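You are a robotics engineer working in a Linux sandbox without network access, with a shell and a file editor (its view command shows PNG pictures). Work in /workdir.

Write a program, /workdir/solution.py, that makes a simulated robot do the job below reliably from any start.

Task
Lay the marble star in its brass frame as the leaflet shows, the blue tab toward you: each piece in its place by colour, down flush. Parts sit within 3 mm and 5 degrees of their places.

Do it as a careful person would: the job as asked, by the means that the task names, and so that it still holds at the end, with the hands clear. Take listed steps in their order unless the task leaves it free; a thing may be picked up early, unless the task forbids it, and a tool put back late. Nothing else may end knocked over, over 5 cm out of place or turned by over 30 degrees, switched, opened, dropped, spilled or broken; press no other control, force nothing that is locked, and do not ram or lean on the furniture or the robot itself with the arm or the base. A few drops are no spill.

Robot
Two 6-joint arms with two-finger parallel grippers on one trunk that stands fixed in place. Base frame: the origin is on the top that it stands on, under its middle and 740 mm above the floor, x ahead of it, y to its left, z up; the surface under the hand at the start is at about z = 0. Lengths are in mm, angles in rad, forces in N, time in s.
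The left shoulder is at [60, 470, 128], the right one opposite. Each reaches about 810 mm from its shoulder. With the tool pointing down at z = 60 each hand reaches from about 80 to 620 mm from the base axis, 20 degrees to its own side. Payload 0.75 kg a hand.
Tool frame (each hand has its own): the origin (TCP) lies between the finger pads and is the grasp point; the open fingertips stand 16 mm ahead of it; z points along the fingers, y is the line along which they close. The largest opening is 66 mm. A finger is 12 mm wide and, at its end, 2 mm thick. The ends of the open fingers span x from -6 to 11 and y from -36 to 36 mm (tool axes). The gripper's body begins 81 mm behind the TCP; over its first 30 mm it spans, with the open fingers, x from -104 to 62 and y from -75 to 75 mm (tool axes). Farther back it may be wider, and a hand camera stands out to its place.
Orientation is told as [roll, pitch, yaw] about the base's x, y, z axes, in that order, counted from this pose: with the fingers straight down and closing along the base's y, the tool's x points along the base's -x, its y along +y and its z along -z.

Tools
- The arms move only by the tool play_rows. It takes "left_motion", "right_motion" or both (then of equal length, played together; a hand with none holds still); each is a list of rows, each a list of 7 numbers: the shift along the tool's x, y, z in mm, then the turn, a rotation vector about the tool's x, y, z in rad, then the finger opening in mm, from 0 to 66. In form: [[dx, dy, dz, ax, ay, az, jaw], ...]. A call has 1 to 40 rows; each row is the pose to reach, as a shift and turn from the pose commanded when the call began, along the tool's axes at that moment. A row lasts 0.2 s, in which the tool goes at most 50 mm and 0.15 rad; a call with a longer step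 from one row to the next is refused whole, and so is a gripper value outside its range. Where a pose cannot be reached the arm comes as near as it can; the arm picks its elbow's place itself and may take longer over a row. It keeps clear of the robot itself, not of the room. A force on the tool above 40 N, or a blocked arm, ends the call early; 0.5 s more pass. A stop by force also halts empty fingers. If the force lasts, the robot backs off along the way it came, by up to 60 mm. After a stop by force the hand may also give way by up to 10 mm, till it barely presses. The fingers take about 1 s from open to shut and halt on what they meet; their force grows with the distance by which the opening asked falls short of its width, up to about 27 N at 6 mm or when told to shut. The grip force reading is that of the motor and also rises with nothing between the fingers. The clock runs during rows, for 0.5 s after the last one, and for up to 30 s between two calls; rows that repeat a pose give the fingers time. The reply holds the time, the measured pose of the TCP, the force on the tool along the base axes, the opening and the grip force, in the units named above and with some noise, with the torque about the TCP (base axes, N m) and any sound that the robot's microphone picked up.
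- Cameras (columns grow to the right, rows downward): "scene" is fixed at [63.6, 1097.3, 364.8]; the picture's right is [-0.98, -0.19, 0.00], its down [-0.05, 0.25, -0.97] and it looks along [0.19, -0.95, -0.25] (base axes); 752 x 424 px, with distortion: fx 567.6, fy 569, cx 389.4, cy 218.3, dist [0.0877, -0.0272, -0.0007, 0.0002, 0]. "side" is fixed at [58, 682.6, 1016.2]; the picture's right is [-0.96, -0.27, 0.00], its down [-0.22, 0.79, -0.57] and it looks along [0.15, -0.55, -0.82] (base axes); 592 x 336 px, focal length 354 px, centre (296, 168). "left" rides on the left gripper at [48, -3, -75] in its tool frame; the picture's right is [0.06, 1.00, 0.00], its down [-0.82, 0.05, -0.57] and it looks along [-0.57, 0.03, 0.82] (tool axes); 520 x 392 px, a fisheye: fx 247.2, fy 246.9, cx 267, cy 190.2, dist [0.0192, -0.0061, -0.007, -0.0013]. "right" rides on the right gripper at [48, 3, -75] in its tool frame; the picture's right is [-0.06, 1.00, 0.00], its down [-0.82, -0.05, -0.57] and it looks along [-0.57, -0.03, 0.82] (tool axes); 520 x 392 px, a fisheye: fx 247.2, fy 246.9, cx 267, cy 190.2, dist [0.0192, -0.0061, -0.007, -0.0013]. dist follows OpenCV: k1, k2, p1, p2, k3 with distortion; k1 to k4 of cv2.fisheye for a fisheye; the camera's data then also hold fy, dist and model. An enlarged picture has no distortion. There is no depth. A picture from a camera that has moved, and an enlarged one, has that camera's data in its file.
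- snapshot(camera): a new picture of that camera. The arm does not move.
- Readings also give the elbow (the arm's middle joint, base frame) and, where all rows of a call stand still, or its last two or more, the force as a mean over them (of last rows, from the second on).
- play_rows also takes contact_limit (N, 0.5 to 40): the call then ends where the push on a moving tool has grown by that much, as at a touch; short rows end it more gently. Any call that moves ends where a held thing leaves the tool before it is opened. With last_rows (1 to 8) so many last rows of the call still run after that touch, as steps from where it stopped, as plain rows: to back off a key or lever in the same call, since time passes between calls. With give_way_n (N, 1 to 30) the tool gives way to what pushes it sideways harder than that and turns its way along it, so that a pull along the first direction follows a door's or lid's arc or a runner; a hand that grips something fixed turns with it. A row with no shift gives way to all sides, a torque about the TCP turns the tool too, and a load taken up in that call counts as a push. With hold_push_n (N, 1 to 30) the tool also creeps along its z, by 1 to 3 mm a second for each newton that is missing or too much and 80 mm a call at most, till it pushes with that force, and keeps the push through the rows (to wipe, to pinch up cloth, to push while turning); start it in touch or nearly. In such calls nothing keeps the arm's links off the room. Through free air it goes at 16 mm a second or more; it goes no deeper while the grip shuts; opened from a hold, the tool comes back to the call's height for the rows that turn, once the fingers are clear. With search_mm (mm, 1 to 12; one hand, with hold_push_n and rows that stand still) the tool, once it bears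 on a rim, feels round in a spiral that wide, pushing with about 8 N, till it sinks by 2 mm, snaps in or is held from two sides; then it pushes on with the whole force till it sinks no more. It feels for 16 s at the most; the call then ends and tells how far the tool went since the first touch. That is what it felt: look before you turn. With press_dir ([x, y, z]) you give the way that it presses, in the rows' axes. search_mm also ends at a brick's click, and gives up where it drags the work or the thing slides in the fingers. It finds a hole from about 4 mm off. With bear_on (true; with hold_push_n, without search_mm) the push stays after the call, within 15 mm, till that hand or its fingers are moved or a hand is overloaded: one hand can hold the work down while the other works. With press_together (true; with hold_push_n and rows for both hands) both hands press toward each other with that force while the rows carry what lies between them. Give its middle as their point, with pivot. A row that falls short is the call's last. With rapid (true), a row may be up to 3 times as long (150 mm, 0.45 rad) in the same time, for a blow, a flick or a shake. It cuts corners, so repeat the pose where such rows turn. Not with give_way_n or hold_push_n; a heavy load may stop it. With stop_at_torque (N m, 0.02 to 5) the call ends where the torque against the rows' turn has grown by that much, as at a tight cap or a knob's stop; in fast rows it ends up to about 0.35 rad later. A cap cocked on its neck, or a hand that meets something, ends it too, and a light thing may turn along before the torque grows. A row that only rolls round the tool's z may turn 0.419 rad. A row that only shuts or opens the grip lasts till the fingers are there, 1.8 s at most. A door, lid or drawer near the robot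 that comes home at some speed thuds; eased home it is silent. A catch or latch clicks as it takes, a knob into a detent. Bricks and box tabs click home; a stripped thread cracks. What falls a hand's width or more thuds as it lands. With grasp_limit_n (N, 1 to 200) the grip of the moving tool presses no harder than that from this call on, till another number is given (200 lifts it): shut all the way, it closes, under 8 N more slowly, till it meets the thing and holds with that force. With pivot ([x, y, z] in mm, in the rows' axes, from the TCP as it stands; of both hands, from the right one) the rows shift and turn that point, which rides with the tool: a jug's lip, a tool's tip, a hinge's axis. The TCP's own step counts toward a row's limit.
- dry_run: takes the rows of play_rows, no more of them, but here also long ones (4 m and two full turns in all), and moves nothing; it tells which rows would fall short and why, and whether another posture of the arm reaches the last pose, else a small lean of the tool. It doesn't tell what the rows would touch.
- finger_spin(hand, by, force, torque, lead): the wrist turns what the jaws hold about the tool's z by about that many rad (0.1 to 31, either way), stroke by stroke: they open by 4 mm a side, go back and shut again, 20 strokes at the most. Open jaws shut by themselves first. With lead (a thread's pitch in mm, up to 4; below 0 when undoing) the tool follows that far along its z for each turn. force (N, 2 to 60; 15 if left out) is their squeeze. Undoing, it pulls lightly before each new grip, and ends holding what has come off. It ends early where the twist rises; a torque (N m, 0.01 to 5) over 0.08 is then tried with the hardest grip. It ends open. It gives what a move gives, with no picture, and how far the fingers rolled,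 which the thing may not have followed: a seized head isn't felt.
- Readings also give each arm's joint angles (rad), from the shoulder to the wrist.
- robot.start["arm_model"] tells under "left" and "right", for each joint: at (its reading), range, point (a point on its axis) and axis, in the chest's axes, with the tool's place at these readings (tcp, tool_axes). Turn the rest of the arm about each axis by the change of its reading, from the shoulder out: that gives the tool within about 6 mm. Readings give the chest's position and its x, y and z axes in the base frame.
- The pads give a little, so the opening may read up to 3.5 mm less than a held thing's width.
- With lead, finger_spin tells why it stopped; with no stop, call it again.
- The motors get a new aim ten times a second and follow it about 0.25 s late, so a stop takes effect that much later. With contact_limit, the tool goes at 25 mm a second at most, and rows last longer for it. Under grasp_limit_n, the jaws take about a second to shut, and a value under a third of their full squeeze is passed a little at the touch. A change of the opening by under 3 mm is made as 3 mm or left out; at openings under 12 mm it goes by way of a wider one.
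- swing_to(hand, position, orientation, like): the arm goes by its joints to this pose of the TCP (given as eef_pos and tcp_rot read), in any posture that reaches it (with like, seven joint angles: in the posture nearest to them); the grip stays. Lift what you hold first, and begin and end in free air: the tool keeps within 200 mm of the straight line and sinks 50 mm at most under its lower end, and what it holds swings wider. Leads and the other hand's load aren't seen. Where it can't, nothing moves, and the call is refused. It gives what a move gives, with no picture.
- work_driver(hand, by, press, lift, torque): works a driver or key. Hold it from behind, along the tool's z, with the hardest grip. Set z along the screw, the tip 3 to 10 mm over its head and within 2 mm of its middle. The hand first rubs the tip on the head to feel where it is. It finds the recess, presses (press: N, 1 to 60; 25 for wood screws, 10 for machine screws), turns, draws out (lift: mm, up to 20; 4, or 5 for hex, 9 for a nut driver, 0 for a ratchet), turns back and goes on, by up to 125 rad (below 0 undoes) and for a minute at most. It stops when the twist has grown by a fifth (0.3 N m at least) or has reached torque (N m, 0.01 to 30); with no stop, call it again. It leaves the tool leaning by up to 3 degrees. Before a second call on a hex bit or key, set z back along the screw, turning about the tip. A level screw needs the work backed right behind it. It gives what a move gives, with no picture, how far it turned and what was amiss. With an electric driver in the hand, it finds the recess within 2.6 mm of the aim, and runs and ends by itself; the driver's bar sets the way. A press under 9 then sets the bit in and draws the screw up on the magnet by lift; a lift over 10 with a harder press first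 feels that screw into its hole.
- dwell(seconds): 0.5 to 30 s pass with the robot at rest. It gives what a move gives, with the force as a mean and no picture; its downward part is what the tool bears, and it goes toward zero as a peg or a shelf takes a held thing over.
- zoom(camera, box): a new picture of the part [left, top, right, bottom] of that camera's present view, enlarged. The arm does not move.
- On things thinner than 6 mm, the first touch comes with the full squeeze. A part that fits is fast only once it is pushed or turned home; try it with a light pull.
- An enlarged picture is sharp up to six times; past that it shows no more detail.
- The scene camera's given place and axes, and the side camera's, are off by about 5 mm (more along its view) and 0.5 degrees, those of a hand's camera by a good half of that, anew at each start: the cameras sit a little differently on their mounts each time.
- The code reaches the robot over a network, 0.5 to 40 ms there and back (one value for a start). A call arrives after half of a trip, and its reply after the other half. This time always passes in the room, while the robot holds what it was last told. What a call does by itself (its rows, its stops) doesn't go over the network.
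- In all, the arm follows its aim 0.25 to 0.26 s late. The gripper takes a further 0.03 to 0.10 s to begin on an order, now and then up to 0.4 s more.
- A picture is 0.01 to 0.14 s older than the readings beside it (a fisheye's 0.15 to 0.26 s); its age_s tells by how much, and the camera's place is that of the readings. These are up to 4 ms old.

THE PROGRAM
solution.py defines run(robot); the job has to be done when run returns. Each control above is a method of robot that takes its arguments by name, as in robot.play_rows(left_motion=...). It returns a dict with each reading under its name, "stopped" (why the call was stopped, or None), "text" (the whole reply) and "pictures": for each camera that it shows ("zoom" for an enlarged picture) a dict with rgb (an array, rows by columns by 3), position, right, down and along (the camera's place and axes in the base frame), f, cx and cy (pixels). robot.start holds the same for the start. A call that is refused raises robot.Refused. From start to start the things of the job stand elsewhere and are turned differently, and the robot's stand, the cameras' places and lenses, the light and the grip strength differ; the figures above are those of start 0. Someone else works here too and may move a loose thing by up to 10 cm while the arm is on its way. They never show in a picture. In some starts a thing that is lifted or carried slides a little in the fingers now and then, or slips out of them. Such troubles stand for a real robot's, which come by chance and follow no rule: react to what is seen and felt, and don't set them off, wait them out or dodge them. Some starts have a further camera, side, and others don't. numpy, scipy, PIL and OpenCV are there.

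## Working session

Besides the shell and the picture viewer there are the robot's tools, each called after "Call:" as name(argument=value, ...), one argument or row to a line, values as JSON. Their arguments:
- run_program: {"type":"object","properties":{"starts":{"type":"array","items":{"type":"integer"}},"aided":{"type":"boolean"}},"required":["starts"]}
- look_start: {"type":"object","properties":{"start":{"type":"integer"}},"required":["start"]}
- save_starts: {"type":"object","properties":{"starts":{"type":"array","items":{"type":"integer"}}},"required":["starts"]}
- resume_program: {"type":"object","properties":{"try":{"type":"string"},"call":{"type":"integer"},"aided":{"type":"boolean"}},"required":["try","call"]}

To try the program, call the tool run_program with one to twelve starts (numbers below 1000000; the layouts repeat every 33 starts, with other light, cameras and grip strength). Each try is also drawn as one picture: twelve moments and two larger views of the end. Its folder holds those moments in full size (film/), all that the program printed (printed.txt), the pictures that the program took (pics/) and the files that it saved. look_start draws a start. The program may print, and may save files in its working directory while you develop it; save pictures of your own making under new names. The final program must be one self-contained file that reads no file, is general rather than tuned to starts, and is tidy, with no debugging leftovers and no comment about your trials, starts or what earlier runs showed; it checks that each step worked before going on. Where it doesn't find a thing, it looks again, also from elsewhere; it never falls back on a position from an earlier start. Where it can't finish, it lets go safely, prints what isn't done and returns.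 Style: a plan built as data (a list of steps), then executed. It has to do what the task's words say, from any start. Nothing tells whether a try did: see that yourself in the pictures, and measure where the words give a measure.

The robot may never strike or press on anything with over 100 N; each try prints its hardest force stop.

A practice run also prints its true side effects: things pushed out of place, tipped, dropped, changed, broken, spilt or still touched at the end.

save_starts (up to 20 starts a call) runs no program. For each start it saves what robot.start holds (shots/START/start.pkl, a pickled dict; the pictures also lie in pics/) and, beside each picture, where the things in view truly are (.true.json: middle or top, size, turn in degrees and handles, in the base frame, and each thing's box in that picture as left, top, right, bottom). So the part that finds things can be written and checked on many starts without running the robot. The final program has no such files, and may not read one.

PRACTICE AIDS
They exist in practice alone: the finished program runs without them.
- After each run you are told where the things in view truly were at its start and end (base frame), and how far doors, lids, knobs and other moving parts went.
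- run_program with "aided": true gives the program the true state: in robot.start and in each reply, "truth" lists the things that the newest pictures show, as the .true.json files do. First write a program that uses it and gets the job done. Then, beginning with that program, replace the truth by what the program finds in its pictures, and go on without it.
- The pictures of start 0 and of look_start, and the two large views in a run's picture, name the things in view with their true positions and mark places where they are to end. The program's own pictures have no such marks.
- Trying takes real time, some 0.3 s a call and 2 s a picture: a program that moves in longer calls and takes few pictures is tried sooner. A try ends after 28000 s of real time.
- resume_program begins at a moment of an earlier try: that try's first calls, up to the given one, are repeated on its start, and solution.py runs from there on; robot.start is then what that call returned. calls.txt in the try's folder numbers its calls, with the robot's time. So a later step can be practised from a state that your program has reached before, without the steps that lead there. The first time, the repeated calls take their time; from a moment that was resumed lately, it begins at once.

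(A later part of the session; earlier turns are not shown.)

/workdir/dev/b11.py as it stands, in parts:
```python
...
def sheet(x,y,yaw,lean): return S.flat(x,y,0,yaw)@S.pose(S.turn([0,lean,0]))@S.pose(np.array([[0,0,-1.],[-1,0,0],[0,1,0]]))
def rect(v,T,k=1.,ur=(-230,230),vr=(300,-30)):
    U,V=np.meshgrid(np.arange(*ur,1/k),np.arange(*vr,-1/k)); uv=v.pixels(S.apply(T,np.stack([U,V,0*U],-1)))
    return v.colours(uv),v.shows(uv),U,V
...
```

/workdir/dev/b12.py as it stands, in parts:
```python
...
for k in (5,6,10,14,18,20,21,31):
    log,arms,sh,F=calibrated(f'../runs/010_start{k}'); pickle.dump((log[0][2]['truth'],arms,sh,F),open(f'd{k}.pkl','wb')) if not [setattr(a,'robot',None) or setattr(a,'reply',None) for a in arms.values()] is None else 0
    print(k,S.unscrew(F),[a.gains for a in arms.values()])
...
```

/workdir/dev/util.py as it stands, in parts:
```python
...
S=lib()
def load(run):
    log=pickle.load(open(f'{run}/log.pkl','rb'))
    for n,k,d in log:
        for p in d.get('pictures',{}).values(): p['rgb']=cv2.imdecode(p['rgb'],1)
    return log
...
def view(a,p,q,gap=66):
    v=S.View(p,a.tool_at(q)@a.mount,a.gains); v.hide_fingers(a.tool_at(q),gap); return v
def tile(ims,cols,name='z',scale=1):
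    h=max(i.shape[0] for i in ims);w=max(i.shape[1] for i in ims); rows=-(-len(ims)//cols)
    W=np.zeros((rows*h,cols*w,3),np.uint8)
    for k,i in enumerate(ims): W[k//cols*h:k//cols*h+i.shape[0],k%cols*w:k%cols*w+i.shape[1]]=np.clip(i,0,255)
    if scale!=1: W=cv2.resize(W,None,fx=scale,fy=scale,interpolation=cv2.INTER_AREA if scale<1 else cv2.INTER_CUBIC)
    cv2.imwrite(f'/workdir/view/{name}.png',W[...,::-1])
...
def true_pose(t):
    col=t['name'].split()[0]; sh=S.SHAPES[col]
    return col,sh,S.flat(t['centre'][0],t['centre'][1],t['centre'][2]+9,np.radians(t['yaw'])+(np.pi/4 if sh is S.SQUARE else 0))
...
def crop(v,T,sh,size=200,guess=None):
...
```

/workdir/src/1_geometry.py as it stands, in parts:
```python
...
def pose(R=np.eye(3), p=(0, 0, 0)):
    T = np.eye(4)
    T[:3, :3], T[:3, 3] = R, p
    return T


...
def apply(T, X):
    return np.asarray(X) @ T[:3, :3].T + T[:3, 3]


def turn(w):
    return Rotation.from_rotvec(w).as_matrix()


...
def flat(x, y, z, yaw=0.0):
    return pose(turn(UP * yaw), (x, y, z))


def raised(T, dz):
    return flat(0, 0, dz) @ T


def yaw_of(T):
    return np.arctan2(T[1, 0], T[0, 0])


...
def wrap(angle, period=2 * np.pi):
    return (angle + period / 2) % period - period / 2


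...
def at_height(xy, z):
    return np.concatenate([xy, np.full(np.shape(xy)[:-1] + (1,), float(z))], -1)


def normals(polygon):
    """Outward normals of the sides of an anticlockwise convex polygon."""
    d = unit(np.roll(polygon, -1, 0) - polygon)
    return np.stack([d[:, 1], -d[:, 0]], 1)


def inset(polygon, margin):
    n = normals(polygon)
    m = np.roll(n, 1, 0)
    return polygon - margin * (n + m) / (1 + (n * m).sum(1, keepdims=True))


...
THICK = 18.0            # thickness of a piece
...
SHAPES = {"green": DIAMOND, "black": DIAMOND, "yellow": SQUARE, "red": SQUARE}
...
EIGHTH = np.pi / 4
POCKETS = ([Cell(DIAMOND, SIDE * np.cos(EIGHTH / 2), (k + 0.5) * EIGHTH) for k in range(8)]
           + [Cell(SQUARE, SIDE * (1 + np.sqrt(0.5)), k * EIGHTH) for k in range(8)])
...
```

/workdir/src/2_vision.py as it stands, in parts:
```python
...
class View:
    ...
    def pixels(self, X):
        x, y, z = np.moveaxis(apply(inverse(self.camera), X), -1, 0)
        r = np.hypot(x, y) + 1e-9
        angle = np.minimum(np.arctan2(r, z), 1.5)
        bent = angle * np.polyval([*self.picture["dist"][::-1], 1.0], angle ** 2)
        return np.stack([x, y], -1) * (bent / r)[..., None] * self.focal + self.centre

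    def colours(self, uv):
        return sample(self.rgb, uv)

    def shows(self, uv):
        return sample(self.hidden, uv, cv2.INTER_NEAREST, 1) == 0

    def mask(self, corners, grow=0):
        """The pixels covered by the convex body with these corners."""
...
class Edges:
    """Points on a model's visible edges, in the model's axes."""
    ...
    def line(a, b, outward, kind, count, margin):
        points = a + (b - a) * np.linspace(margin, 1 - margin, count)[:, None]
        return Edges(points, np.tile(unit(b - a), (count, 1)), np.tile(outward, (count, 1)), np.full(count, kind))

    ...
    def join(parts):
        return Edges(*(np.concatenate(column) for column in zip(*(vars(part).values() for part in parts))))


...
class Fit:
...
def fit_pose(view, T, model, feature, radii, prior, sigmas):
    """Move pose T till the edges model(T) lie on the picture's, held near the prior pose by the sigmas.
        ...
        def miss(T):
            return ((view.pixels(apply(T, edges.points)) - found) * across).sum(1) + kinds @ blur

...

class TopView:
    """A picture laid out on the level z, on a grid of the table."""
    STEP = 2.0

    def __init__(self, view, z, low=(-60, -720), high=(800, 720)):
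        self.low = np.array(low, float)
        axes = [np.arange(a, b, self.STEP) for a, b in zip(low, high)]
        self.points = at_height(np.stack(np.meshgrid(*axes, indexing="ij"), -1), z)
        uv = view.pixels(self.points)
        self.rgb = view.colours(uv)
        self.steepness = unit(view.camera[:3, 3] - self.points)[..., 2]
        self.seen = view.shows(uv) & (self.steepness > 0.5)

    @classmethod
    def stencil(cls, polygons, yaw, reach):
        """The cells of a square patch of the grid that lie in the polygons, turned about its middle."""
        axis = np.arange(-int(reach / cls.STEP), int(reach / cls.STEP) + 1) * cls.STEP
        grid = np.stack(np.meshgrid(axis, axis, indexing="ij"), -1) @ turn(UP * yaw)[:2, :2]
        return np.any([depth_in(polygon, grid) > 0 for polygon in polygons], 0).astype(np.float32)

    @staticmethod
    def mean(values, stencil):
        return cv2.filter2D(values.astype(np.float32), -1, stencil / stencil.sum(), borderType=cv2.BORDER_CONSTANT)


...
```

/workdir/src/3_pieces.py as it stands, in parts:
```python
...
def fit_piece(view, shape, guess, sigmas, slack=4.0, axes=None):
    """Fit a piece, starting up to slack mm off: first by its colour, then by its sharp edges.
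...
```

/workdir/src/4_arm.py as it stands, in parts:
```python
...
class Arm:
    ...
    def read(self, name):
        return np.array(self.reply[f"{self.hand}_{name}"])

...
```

View /workdir/view/z.png

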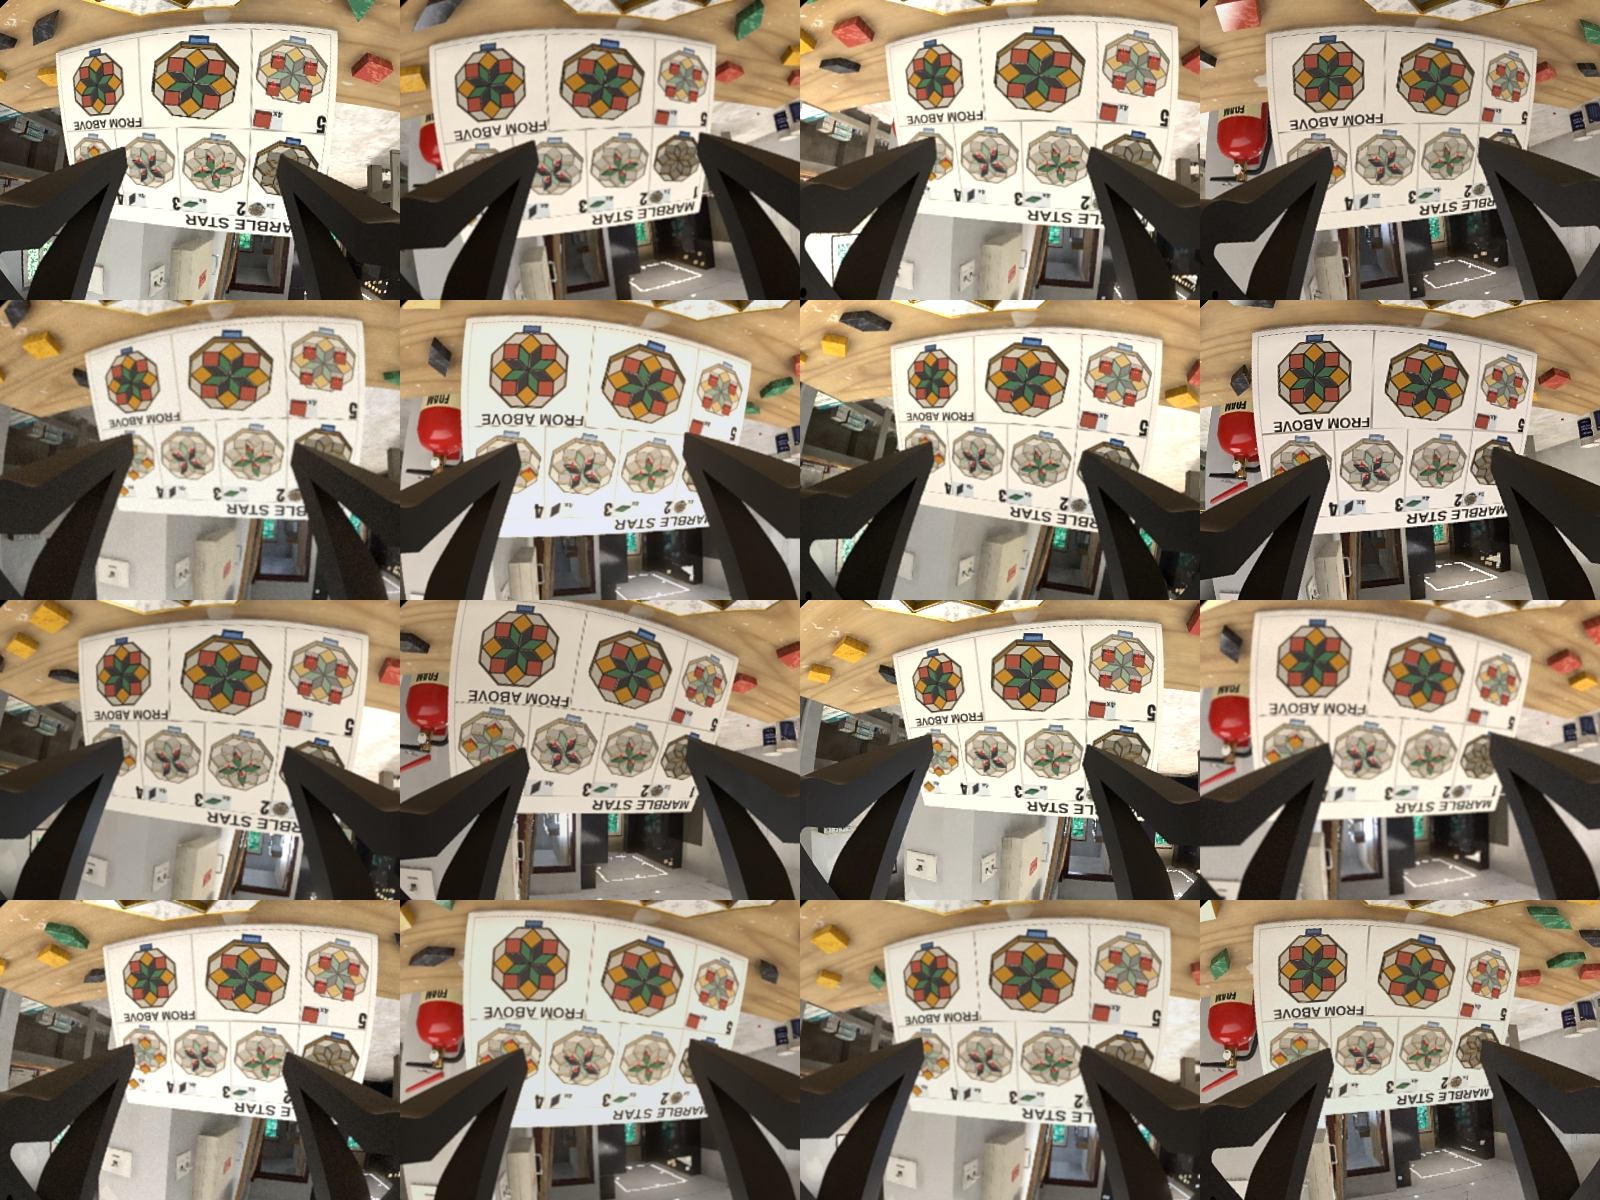

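```bash
cd /workdir/dev && cat > b13.py <<'E'
from b11 import *
W,H=420,297
C=np.array([[-W/2,0,0],[W/2,0,0],[W/2,H,0],[-W/2,H,0.]])
E=S.Edges.join([S.Edges.line(a,b,S.at_height(n,0),0,40,.02) for a,b,n in zip(C,np.roll(C,-1,0),S.normals(C[:,:2]))])
acc=0;cnt=0
for k in (5,6,10,14,18,20,21,31):
    truth,arms,sh,F=pickle.load(open(f'd{k}.pkl','rb'))
    for h,t,p,q,qc in sh:
        if t!='leaflet': continue
        v=view(arms[h],p,q); T=sheet(F[0,3]+165,F[1,3],0,.55)
        f=S.fit_pose(v,T,lambda T:E,lambda p,k:p[...,2],(25,20,14,10,6,4,2,2),T,[30,30,30,.1,.1,.1]); T=f.pose
        print(k,h,round(f.support,2),T[:3,3]-F[:3,3]*[1,1,0],'yaw',round(np.degrees(np.arctan2(T[0,0],-T[1,0])),1),'lean',round(np.degrees(np.arccos(T[2,1])),1),'roll',round(np.degrees(T[2,0]),1))
        if f.support>.7:
            c,m,U,V=rect(v,T,3,(-220,220),(305,-10)); acc=acc+c*m[...,None]; cnt=cnt+m[...,None]
im=np.clip(acc/np.maximum(cnt,1),0,255).astype(np.uint8)
for a in range(-220,301,10):
    xx=int((a+220)*3); cv2.line(im,(xx,0),(xx,999 if a%50==0 else 8),(0,200,255)); a%50 or cv2.putText(im,str(a),(xx+2,20),0,.4,(255,0,255))
    yy=int((305-a)*3); cv2.line(im,(0,yy),(2000 if a%50==0 else 8,yy),(0,200,255)); a%50 or cv2.putText(im,str(a),(10,yy),0,.4,(255,0,255))
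tile([im],1)
E
python3 b13.py
```

```text
5 left 0.98 [182.77 -30.79   5.72] yaw 1.4 lean 29.0 roll -0.2
5 right 0.91 [182.65 -31.67   3.42] yaw 0.7 lean 28.5 roll 0.1
6 left 0.9 [178.65  21.06   6.57] yaw 2.0 lean 28.5 roll 0.0
6 right 0.97 [178.94  20.29   5.74] yaw 1.4 lean 28.6 roll 0.3
10 left 0.97 [189.4   -0.79   5.87] yaw 0.1 lean 28.6 roll 0.0
10 right 0.99 [190.35  -0.64   5.05] yaw -0.3 lean 28.2 roll 0.2
14 left 0.89 [188.9   -2.43   5.84] yaw -0.6 lean 28.6 roll -0.0
14 right 0.98 [189.65  -2.62   4.76] yaw -0.8 lean 28.6 roll 0.2
18 left 0.87 [177.95   5.59   5.06] yaw -1.9 lean 28.6 roll -0.1
18 right 0.92 [177.58   5.46   3.66] yaw -1.9 lean 28.6 roll -0.0
20 left 0.87 [186.25  -3.84   5.94] yaw -0.1 lean 28.5 roll 0.1
20 right 0.93 [188.19  -4.05   4.71] yaw -0.4 lean 27.9 roll 0.2
21 left 0.98 [184.44  10.81   5.67] yaw -1.2 lean 28.5 roll -0.3
21 right 0.97 [185.43   8.34   5.72] yaw -1.4 lean 27.8 roll 0.3
31 left 0.88 [185.58  12.14   6.51] yaw 0.5 lean 28.5 roll 0.1
31 right 0.93 [185.89  11.41   4.63] yaw 0.4 lean 28.3 roll 0.4
```

View /workdir/view/z.png

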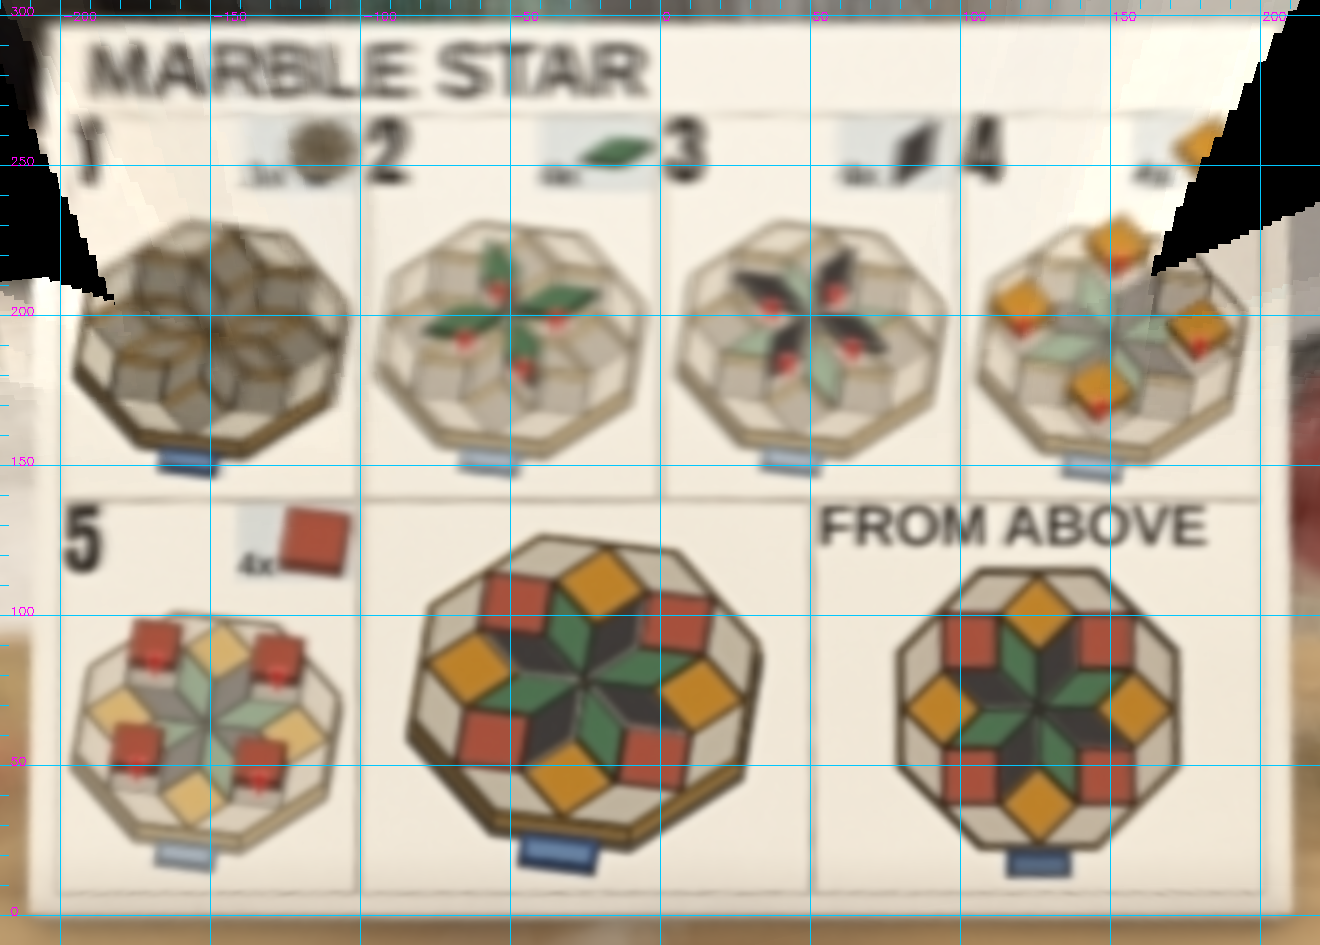

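```bash
cd /workdir && cat >> src/3_pieces.py <<'E'
def colour_tests(rgb):
    """For each colour of marble, where it shows."""
    r, g, b = np.moveaxis(rgb, -1, 0)
    green = (g - r > 0.08 * g + 4) & (g > b + 3)
    return {"green": green,
            "black": (b > 0.85 * r) & (g < 125) & ~green,
            "yellow": (g - b > 0.45 * g + 4) & (r > g) & (r - g < 1.1 * (g - b)),
            "red": (r - g > 0.22 * r + 5) & (g - b < 0.5 * (r - g))}


@dataclass(eq=False)
class Piece:
    colour: str
    pose: np.ndarray
    merit: float = 0.0

    @property
    def shape(self):
        return SHAPES[self.colour]

    @property
    def place(self):
        return apply(self.pose, [0, 0, -THICK / 2])


def match_shape(top, shape, matching, known, least):
    """Level poses at which the shape covers the matching cells of a top view, the best first."""
    inside, outside = np.where(matching, 1, -1) * known, matching * known
    yaws = np.arange(0, shape.period, np.pi / 16)
    scores = []
    for yaw in yaws:
        ring = top.stencil([inset(shape.outline, -13)], yaw, 70) - top.stencil([inset(shape.outline, -5)], yaw, 70)
        scores.append(top.mean(inside, top.stencil([shape.outline], yaw, 50)) - top.mean(outside, ring))
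    score, found = np.max(scores, 0), []
    while score.max() > least:
        cell = np.unravel_index(score.argmax(), score.shape)
        found.append(flat(*top.points[cell], yaws[np.argmax([layer[cell] for layer in scores])]))
        score[np.linalg.norm(top.points - top.points[cell], axis=-1) < 32] = -1
    return found


def coverage(view, piece):
    """The share of the piece's top that shows its colour."""
    spots = np.concatenate([np.linspace(0.15, 0.85, 5)[:, None] * corner for k in np.linspace(0, 1, 4, endpoint=False)
                            for corner in (1 - k) * piece.shape.outline + k * np.roll(piece.shape.outline, 1, 0)])
    uv = view.pixels(apply(piece.pose, at_height(spots, 0)))
    return float(np.mean(colour_tests(view.colours(uv))[piece.colour] & view.shows(uv)))


def find_pieces(view, bare):
    """The pieces that lie flat on the table; bare(points) tells where nothing else stands."""
    top = TopView(view, THICK - 4)
    known, pieces = top.seen & bare(top.points), []
    for colour, matching in colour_tests(top.rgb).items():
        for guess in match_shape(top, SHAPES[colour], matching, known, 0.35):
            fit = fit_piece(view, SHAPES[colour], raised(guess, 4), [6, 6, 2, 0.01, 0.01, 0.15], 8)
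            piece = Piece(colour, fit.pose, fit.merit)
            if fit.support > 0.6 and fit.count > 40 and coverage(view, piece) > 0.55:
                pieces.append(piece)
    return pieces


# ---------------------------------------------------------------- reading the leaflet

SHEET = np.array([[-210.0, 0], [210, 0], [210, 297], [-210, 297]])      # x to the right, y up the sheet
SHEET_LEAN = 0.5
DRAWINGS = np.array([[-150, 192], [-25, 75], [126, 68.5]])      # the three dark ones; the last is from above
DRAWING_SCALE = 0.362
STEP_ICONS = np.array([[-14, 254], [85, 255], [185, 255], [-115, 124]])


def sheet_pose(x, y, yaw):
    return flat(x, y, 5, yaw) @ pose(turn([0, SHEET_LEAN, 0]) @ [[0, 0, -1], [-1, 0, 0], [0, 1, 0]])


def find_leaflet(view, frame):
    """The pose of the leaflet that stands behind the frame: a white sheet with dark drawings."""
    ring = np.stack([np.cos(np.arange(8) * EIGHTH), np.sin(np.arange(8) * EIGHTH)], 1)
    ink = (DRAWINGS[:, None] + 25 * ring).reshape(-1, 2)
    paper = (DRAWINGS[1:, None] + 66 * ring[[0, 1, 3, 4, 5, 7]]).reshape(-1, 2)
    along = np.linspace(-190, 190, 12)
    foot, table = (np.stack([along, np.full(12, v)], 1) for v in (8, -14))
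    shifts = at_height(np.stack(np.meshgrid(np.arange(120, 300, 6), np.arange(-150, 150, 8)), -1).reshape(-1, 2), 0)
    best = []
    for yaw in np.linspace(-0.3, 0.3, 13):
        T = sheet_pose(*frame[:2, 3], yaw)
        score = sum(sign * view.colours(view.pixels(apply(T, at_height(spots, 0)) + shifts[:, None]))[..., 2].mean(1)
                    for spots, sign in ((paper, 1), (ink, -1), (foot, 0.5), (table, -0.5)))
        best.append((score.max(), flat(*shifts[score.argmax()]) @ T))
    guess = max(best, key=lambda entry: entry[0])[1]
    edges = Edges.join([Edges.line(*at_height(np.array([a, b, n]), 0), 0, 40, 0.02)
                        for a, b, n in zip(SHEET, np.roll(SHEET, -1, 0), normals(SHEET))])
    fit = fit_pose(view, guess, lambda T: edges, lambda profiles, kinds: profiles[..., 2], (10, 8, 6, 4, 2, 2), guess,
                   [10, 10, 10, 0.02, 0.04, 0.02])
    return fit.pose if fit.support > 0.6 and fit.count > 50 else None


def read_leaflet(view, sheet):
    """The colours in the order of the leaflet's steps and the colour of each pocket, or None if unreadable."""
    def colour_at(spot):
        uv = view.pixels(apply(sheet, at_height(spot + np.mgrid[-2:3, -2:3].reshape(2, -1).T, 0)))
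        shares = {colour: np.mean(shows & view.shows(uv)) for colour, shows in colour_tests(view.colours(uv)).items()}
        return max(shares, key=shares.get) if max(shares.values()) > 0.5 else None

    pattern = {cell: colour_at(DRAWINGS[2] + DRAWING_SCALE * cell.pose[1::-1, 3] * [-1, 1]) for cell in POCKETS}
    order = [colour_at(spot) for spot in STEP_ICONS]
    unread = [colour for colour in SHAPES if colour not in order]
    if len(unread) == 1:
        order = [colour or unread[0] for colour in order]
    complete = all([c for cell, c in pattern.items() if cell.shape is shape].count(colour) == 4
                   for colour, shape in SHAPES.items())
    return (order, pattern) if complete and set(order) == set(SHAPES) else None


E
python3 - <<'E'
s=open('/workdir/src/2_vision.py').read()
old=s[s.index('class TopView'):s.index('    @classmethod\n    def stencil')]
new='''class TopView:
    """A picture laid out on the level z, on a grid of the table."""
    STEP = 2.0

    def __init__(self, view, z, low=(-60, -680), high=(780, 680)):
        eye = view.camera[:3, 3]
        reach = 1.5 * (eye[2] - z)
        axes = [np.arange(max(a, middle - reach), min(b, middle + reach), self.STEP)
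                for a, b, middle in zip(low, high, eye)]
        self.points = at_height(np.stack(np.meshgrid(*axes, indexing="ij"), -1), z)
        uv = view.pixels(self.points)
        self.rgb = view.colours(uv)
        self.seen = view.shows(uv) & (np.linalg.norm((self.points - eye)[..., :2], axis=-1) < reach)

'''
open('/workdir/src/2_vision.py','w').write(s.replace(old,new))
E
cd dev && cat > b14.py <<'E'
from util import *
import time
ims=[];miss=[]
for k in (5,6,10,14,18,20,21,31):
    truth,arms,sh,F=pickle.load(open(f'd{k}.pkl','rb')); T=[true_pose(t) for t in truth]; n=np.zeros(16,int); err=[]; t0=time.time()
    for h,t,p,q,qc in sh:
        if t=='leaflet':
            v=view(arms[h],p,q); L=S.find_leaflet(v,F); r=L is not None and S.read_leaflet(v,L); print(r and ''.join(c[0] for c in r[0])+' '+''.join(c[0] for c in r[1].values()),end=' ')
    def bare(X):
        ok=np.linalg.norm(X[...,:2]-F[:2,3],axis=-1)>140
        return ok
    for h,t,p,q,qc in sh:
        if t not in('survey','frame'): continue
        v=view(arms[h],p,q); v.hidden|=v.mask(S.apply(L,S.at_height(S.SHEET,0)),2)
        ps=S.find_pieces(v,bare); hit=set()
        for pc in ps:
            d=[np.linalg.norm(pc.pose[:2,3]-x[2][:2,3])+(100 if x[0]!=pc.colour else 0) for x in T]; i=np.argmin(d)
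            if d[i]<15: n[i]+=1; hit.add(i); err.append([d[i],abs(np.degrees(S.wrap(S.yaw_of(pc.pose)-S.yaw_of(T[i][2]),pc.shape.period)))])
            else: print('FALSE',pc.colour,pc.pose[:3,3],round(pc.merit),end=' '); ims.append(crop(v,pc.pose,pc.shape,130))
        for i,(c,s,P) in enumerate(T):
            d=v.camera[:3,3]-P[:3,3]
            if i not in hit and v.shows(v.pixels(S.apply(P,s.corners))).all() and d[2]/np.linalg.norm(d)>.65: miss.append(crop(v,P,s,130))
    print(k,n,np.max(err,0),round(time.time()-t0,1))
print(len(ims),len(miss)); tile(ims+[np.zeros((1,1,3))]+miss,12)
E
python3 b14.py
```

```text
gbyr gbgbgbgbyryryryr gbyr gbgbgbgbyryryryr FALSE black [145.37 446.77  17.14] 39 FALSE black [ 22.02 385.56  17.89] 46 FALSE black [ 15.81 390.89  19.93] 57 FALSE black [146.43 432.54  17.72] 63 FALSE black [ 149.61 -464.6    18.16] 34 FALSE black [ 147.25 -431.99   17.74] 30 FALSE black [  31.17 -385.01   18.22] 47 FALSE black [-42.86  61.83  16.47] 38 5 [7 5 3 6 6 3 3 5 3 8 7 7 3 6 6 4] [11.58  2.59] 23.2
gbyr gbgbgbgbyryryryr gbyr gbgbgbgbyryryryr FALSE black [145.05 501.57  17.39] 47 FALSE black [ 21.12 385.11  17.75] 48 FALSE black [137.44 497.26  18.7 ] 56 FALSE black [ 14.72 391.87  19.96] 62 FALSE black [  29.11 -384.6    18.06] 49 FALSE black [12.52 15.92 18.2 ] 46 FALSE black [  10.97 -404.42   18.16] 47 FALSE black [  34.43 -379.03   18.38] 60 6 [2 6 4 4 4 5 5 6 5 5 3 7 2 3 2 4] [11.05  1.7 ] 22.5
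None None FALSE black [ 66.13 535.81  17.73] 54 FALSE black [-8.78  9.19 17.71] 36 FALSE black [ 27.06 387.24  18.31] 39 FALSE black [ 94.63 388.28  17.49] 48 FALSE black [ 90.44 526.26  18.94] 40 FALSE black [ 18.59 619.52  18.55] 57 FALSE black [ -2.14 583.89  17.3 ] 52 FALSE black [144.6  491.87  17.79] 33 FALSE black [  3.9  406.98  18.57] 55 FALSE black [141.31 431.02  17.87] 54 FALSE black [ 17.48 392.84  19.89] 50 FALSE black [119.57 417.46  19.56] 47 FALSE black [  91.85 -384.52   17.28] 46 10 [6 4 5 5 6 5 5 3 3 7 5 3 6 3 3 4] [10.88  2.01] 21.6
gbyr gbgbgbgbyryryryr gbyr gbgbgbgbyryryryr FALSE black [154.63 455.73  17.55] 35 FALSE black [ 15.89 585.98  17.99] 54 FALSE black [ 39.65 378.66  17.84] 59 FALSE black [22.38  6.95 18.22] 33 FALSE black [ 144.3  -433.47   17.71] 49 FALSE black [  98.57 -550.5    19.  ] 53 FALSE black [  26.44 -384.83   18.17] 50 FALSE black [  32.03 -378.71   17.9 ] 53 14 [4 2 4 5 3 5 6 1 5 7 5 7 3 3 2 7] [12.57  1.88] 21.8
gbyr gbgbgbgbyryryryr gbyr gbgbgbgbyryryryr FALSE black [149.07 436.34  18.59] 54 FALSE black [147.05 455.42  18.2 ] 29 FALSE black [-10.15   7.38  17.33] 44 FALSE black [ 16.44 -13.77  17.61] 52 FALSE black [ 29.57 384.49  18.35] 50 FALSE black [ 13.36 402.58  18.  ] 53 FALSE black [149.21 446.33  18.88] 43 FALSE black [ 576.09 -681.     18.15] 41 FALSE black [ 149.32 -470.38   18.39] 56 18 [5 4 2 3 3 4 6 2 2 3 5 7 4 4 1 6] [13.83  1.22] 20.8
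gbyr gbgbgbgbyryryryr gbyr gbgbgbgbyryryryr FALSE black [107.23 387.31  17.83] 37 FALSE black [-16.56 571.55  18.38] 58 FALSE black [  4.96 589.97  18.84] 53 FALSE black [ 25.26 -33.72  19.04] 35 FALSE black [43.89 -7.3  16.91] 34 FALSE black [-43.89  66.18  17.94] 46 FALSE black [ 102.13 -385.72   17.38] 54 FALSE black [  32.41 -386.13   18.67] 55 FALSE black [ 123.78 -408.46   17.96] 36 20 [4 5 2 4 3 5 6 2 6 8 5 6 5 3 2 6] [11.71  1.25] 20.9
gbyr gbgbgbgbyryryryr None FALSE black [153.94 503.28  17.9 ] 61 FALSE black [153.19 435.8   17.61] 59 FALSE black [ 34.54 385.54  17.59] 45 FALSE black [104.55 385.79  17.37] 47 FALSE black [ -2.47 581.57  18.08] 56 FALSE black [125.33 408.35  18.23] 41 FALSE black [154.58 496.88  18.11] 48 FALSE black [ 39.9  379.95  17.77] 63 FALSE black [ 145.82 -503.72   17.34] 41 21 [4 5 6 5 2 2 5 6 3 5 5 5 2 7 5 4] [11.81  1.55] 22.0
None None FALSE black [143.54 434.78  18.44] 60 FALSE black [ 94.81 386.03  17.17] 48 FALSE black [  94.15 -387.11   18.35] 31 FALSE black [ 100.09 -386.32   17.57] 50 FALSE black [11.33  2.18 17.49] 52 FALSE black [ 158.44 -430.63   17.97] 57 31 [5 4 6 5 3 3 6 3 4 6 5 3 6 6 2 6] [8.04 1.32] 22.0
70 52
```

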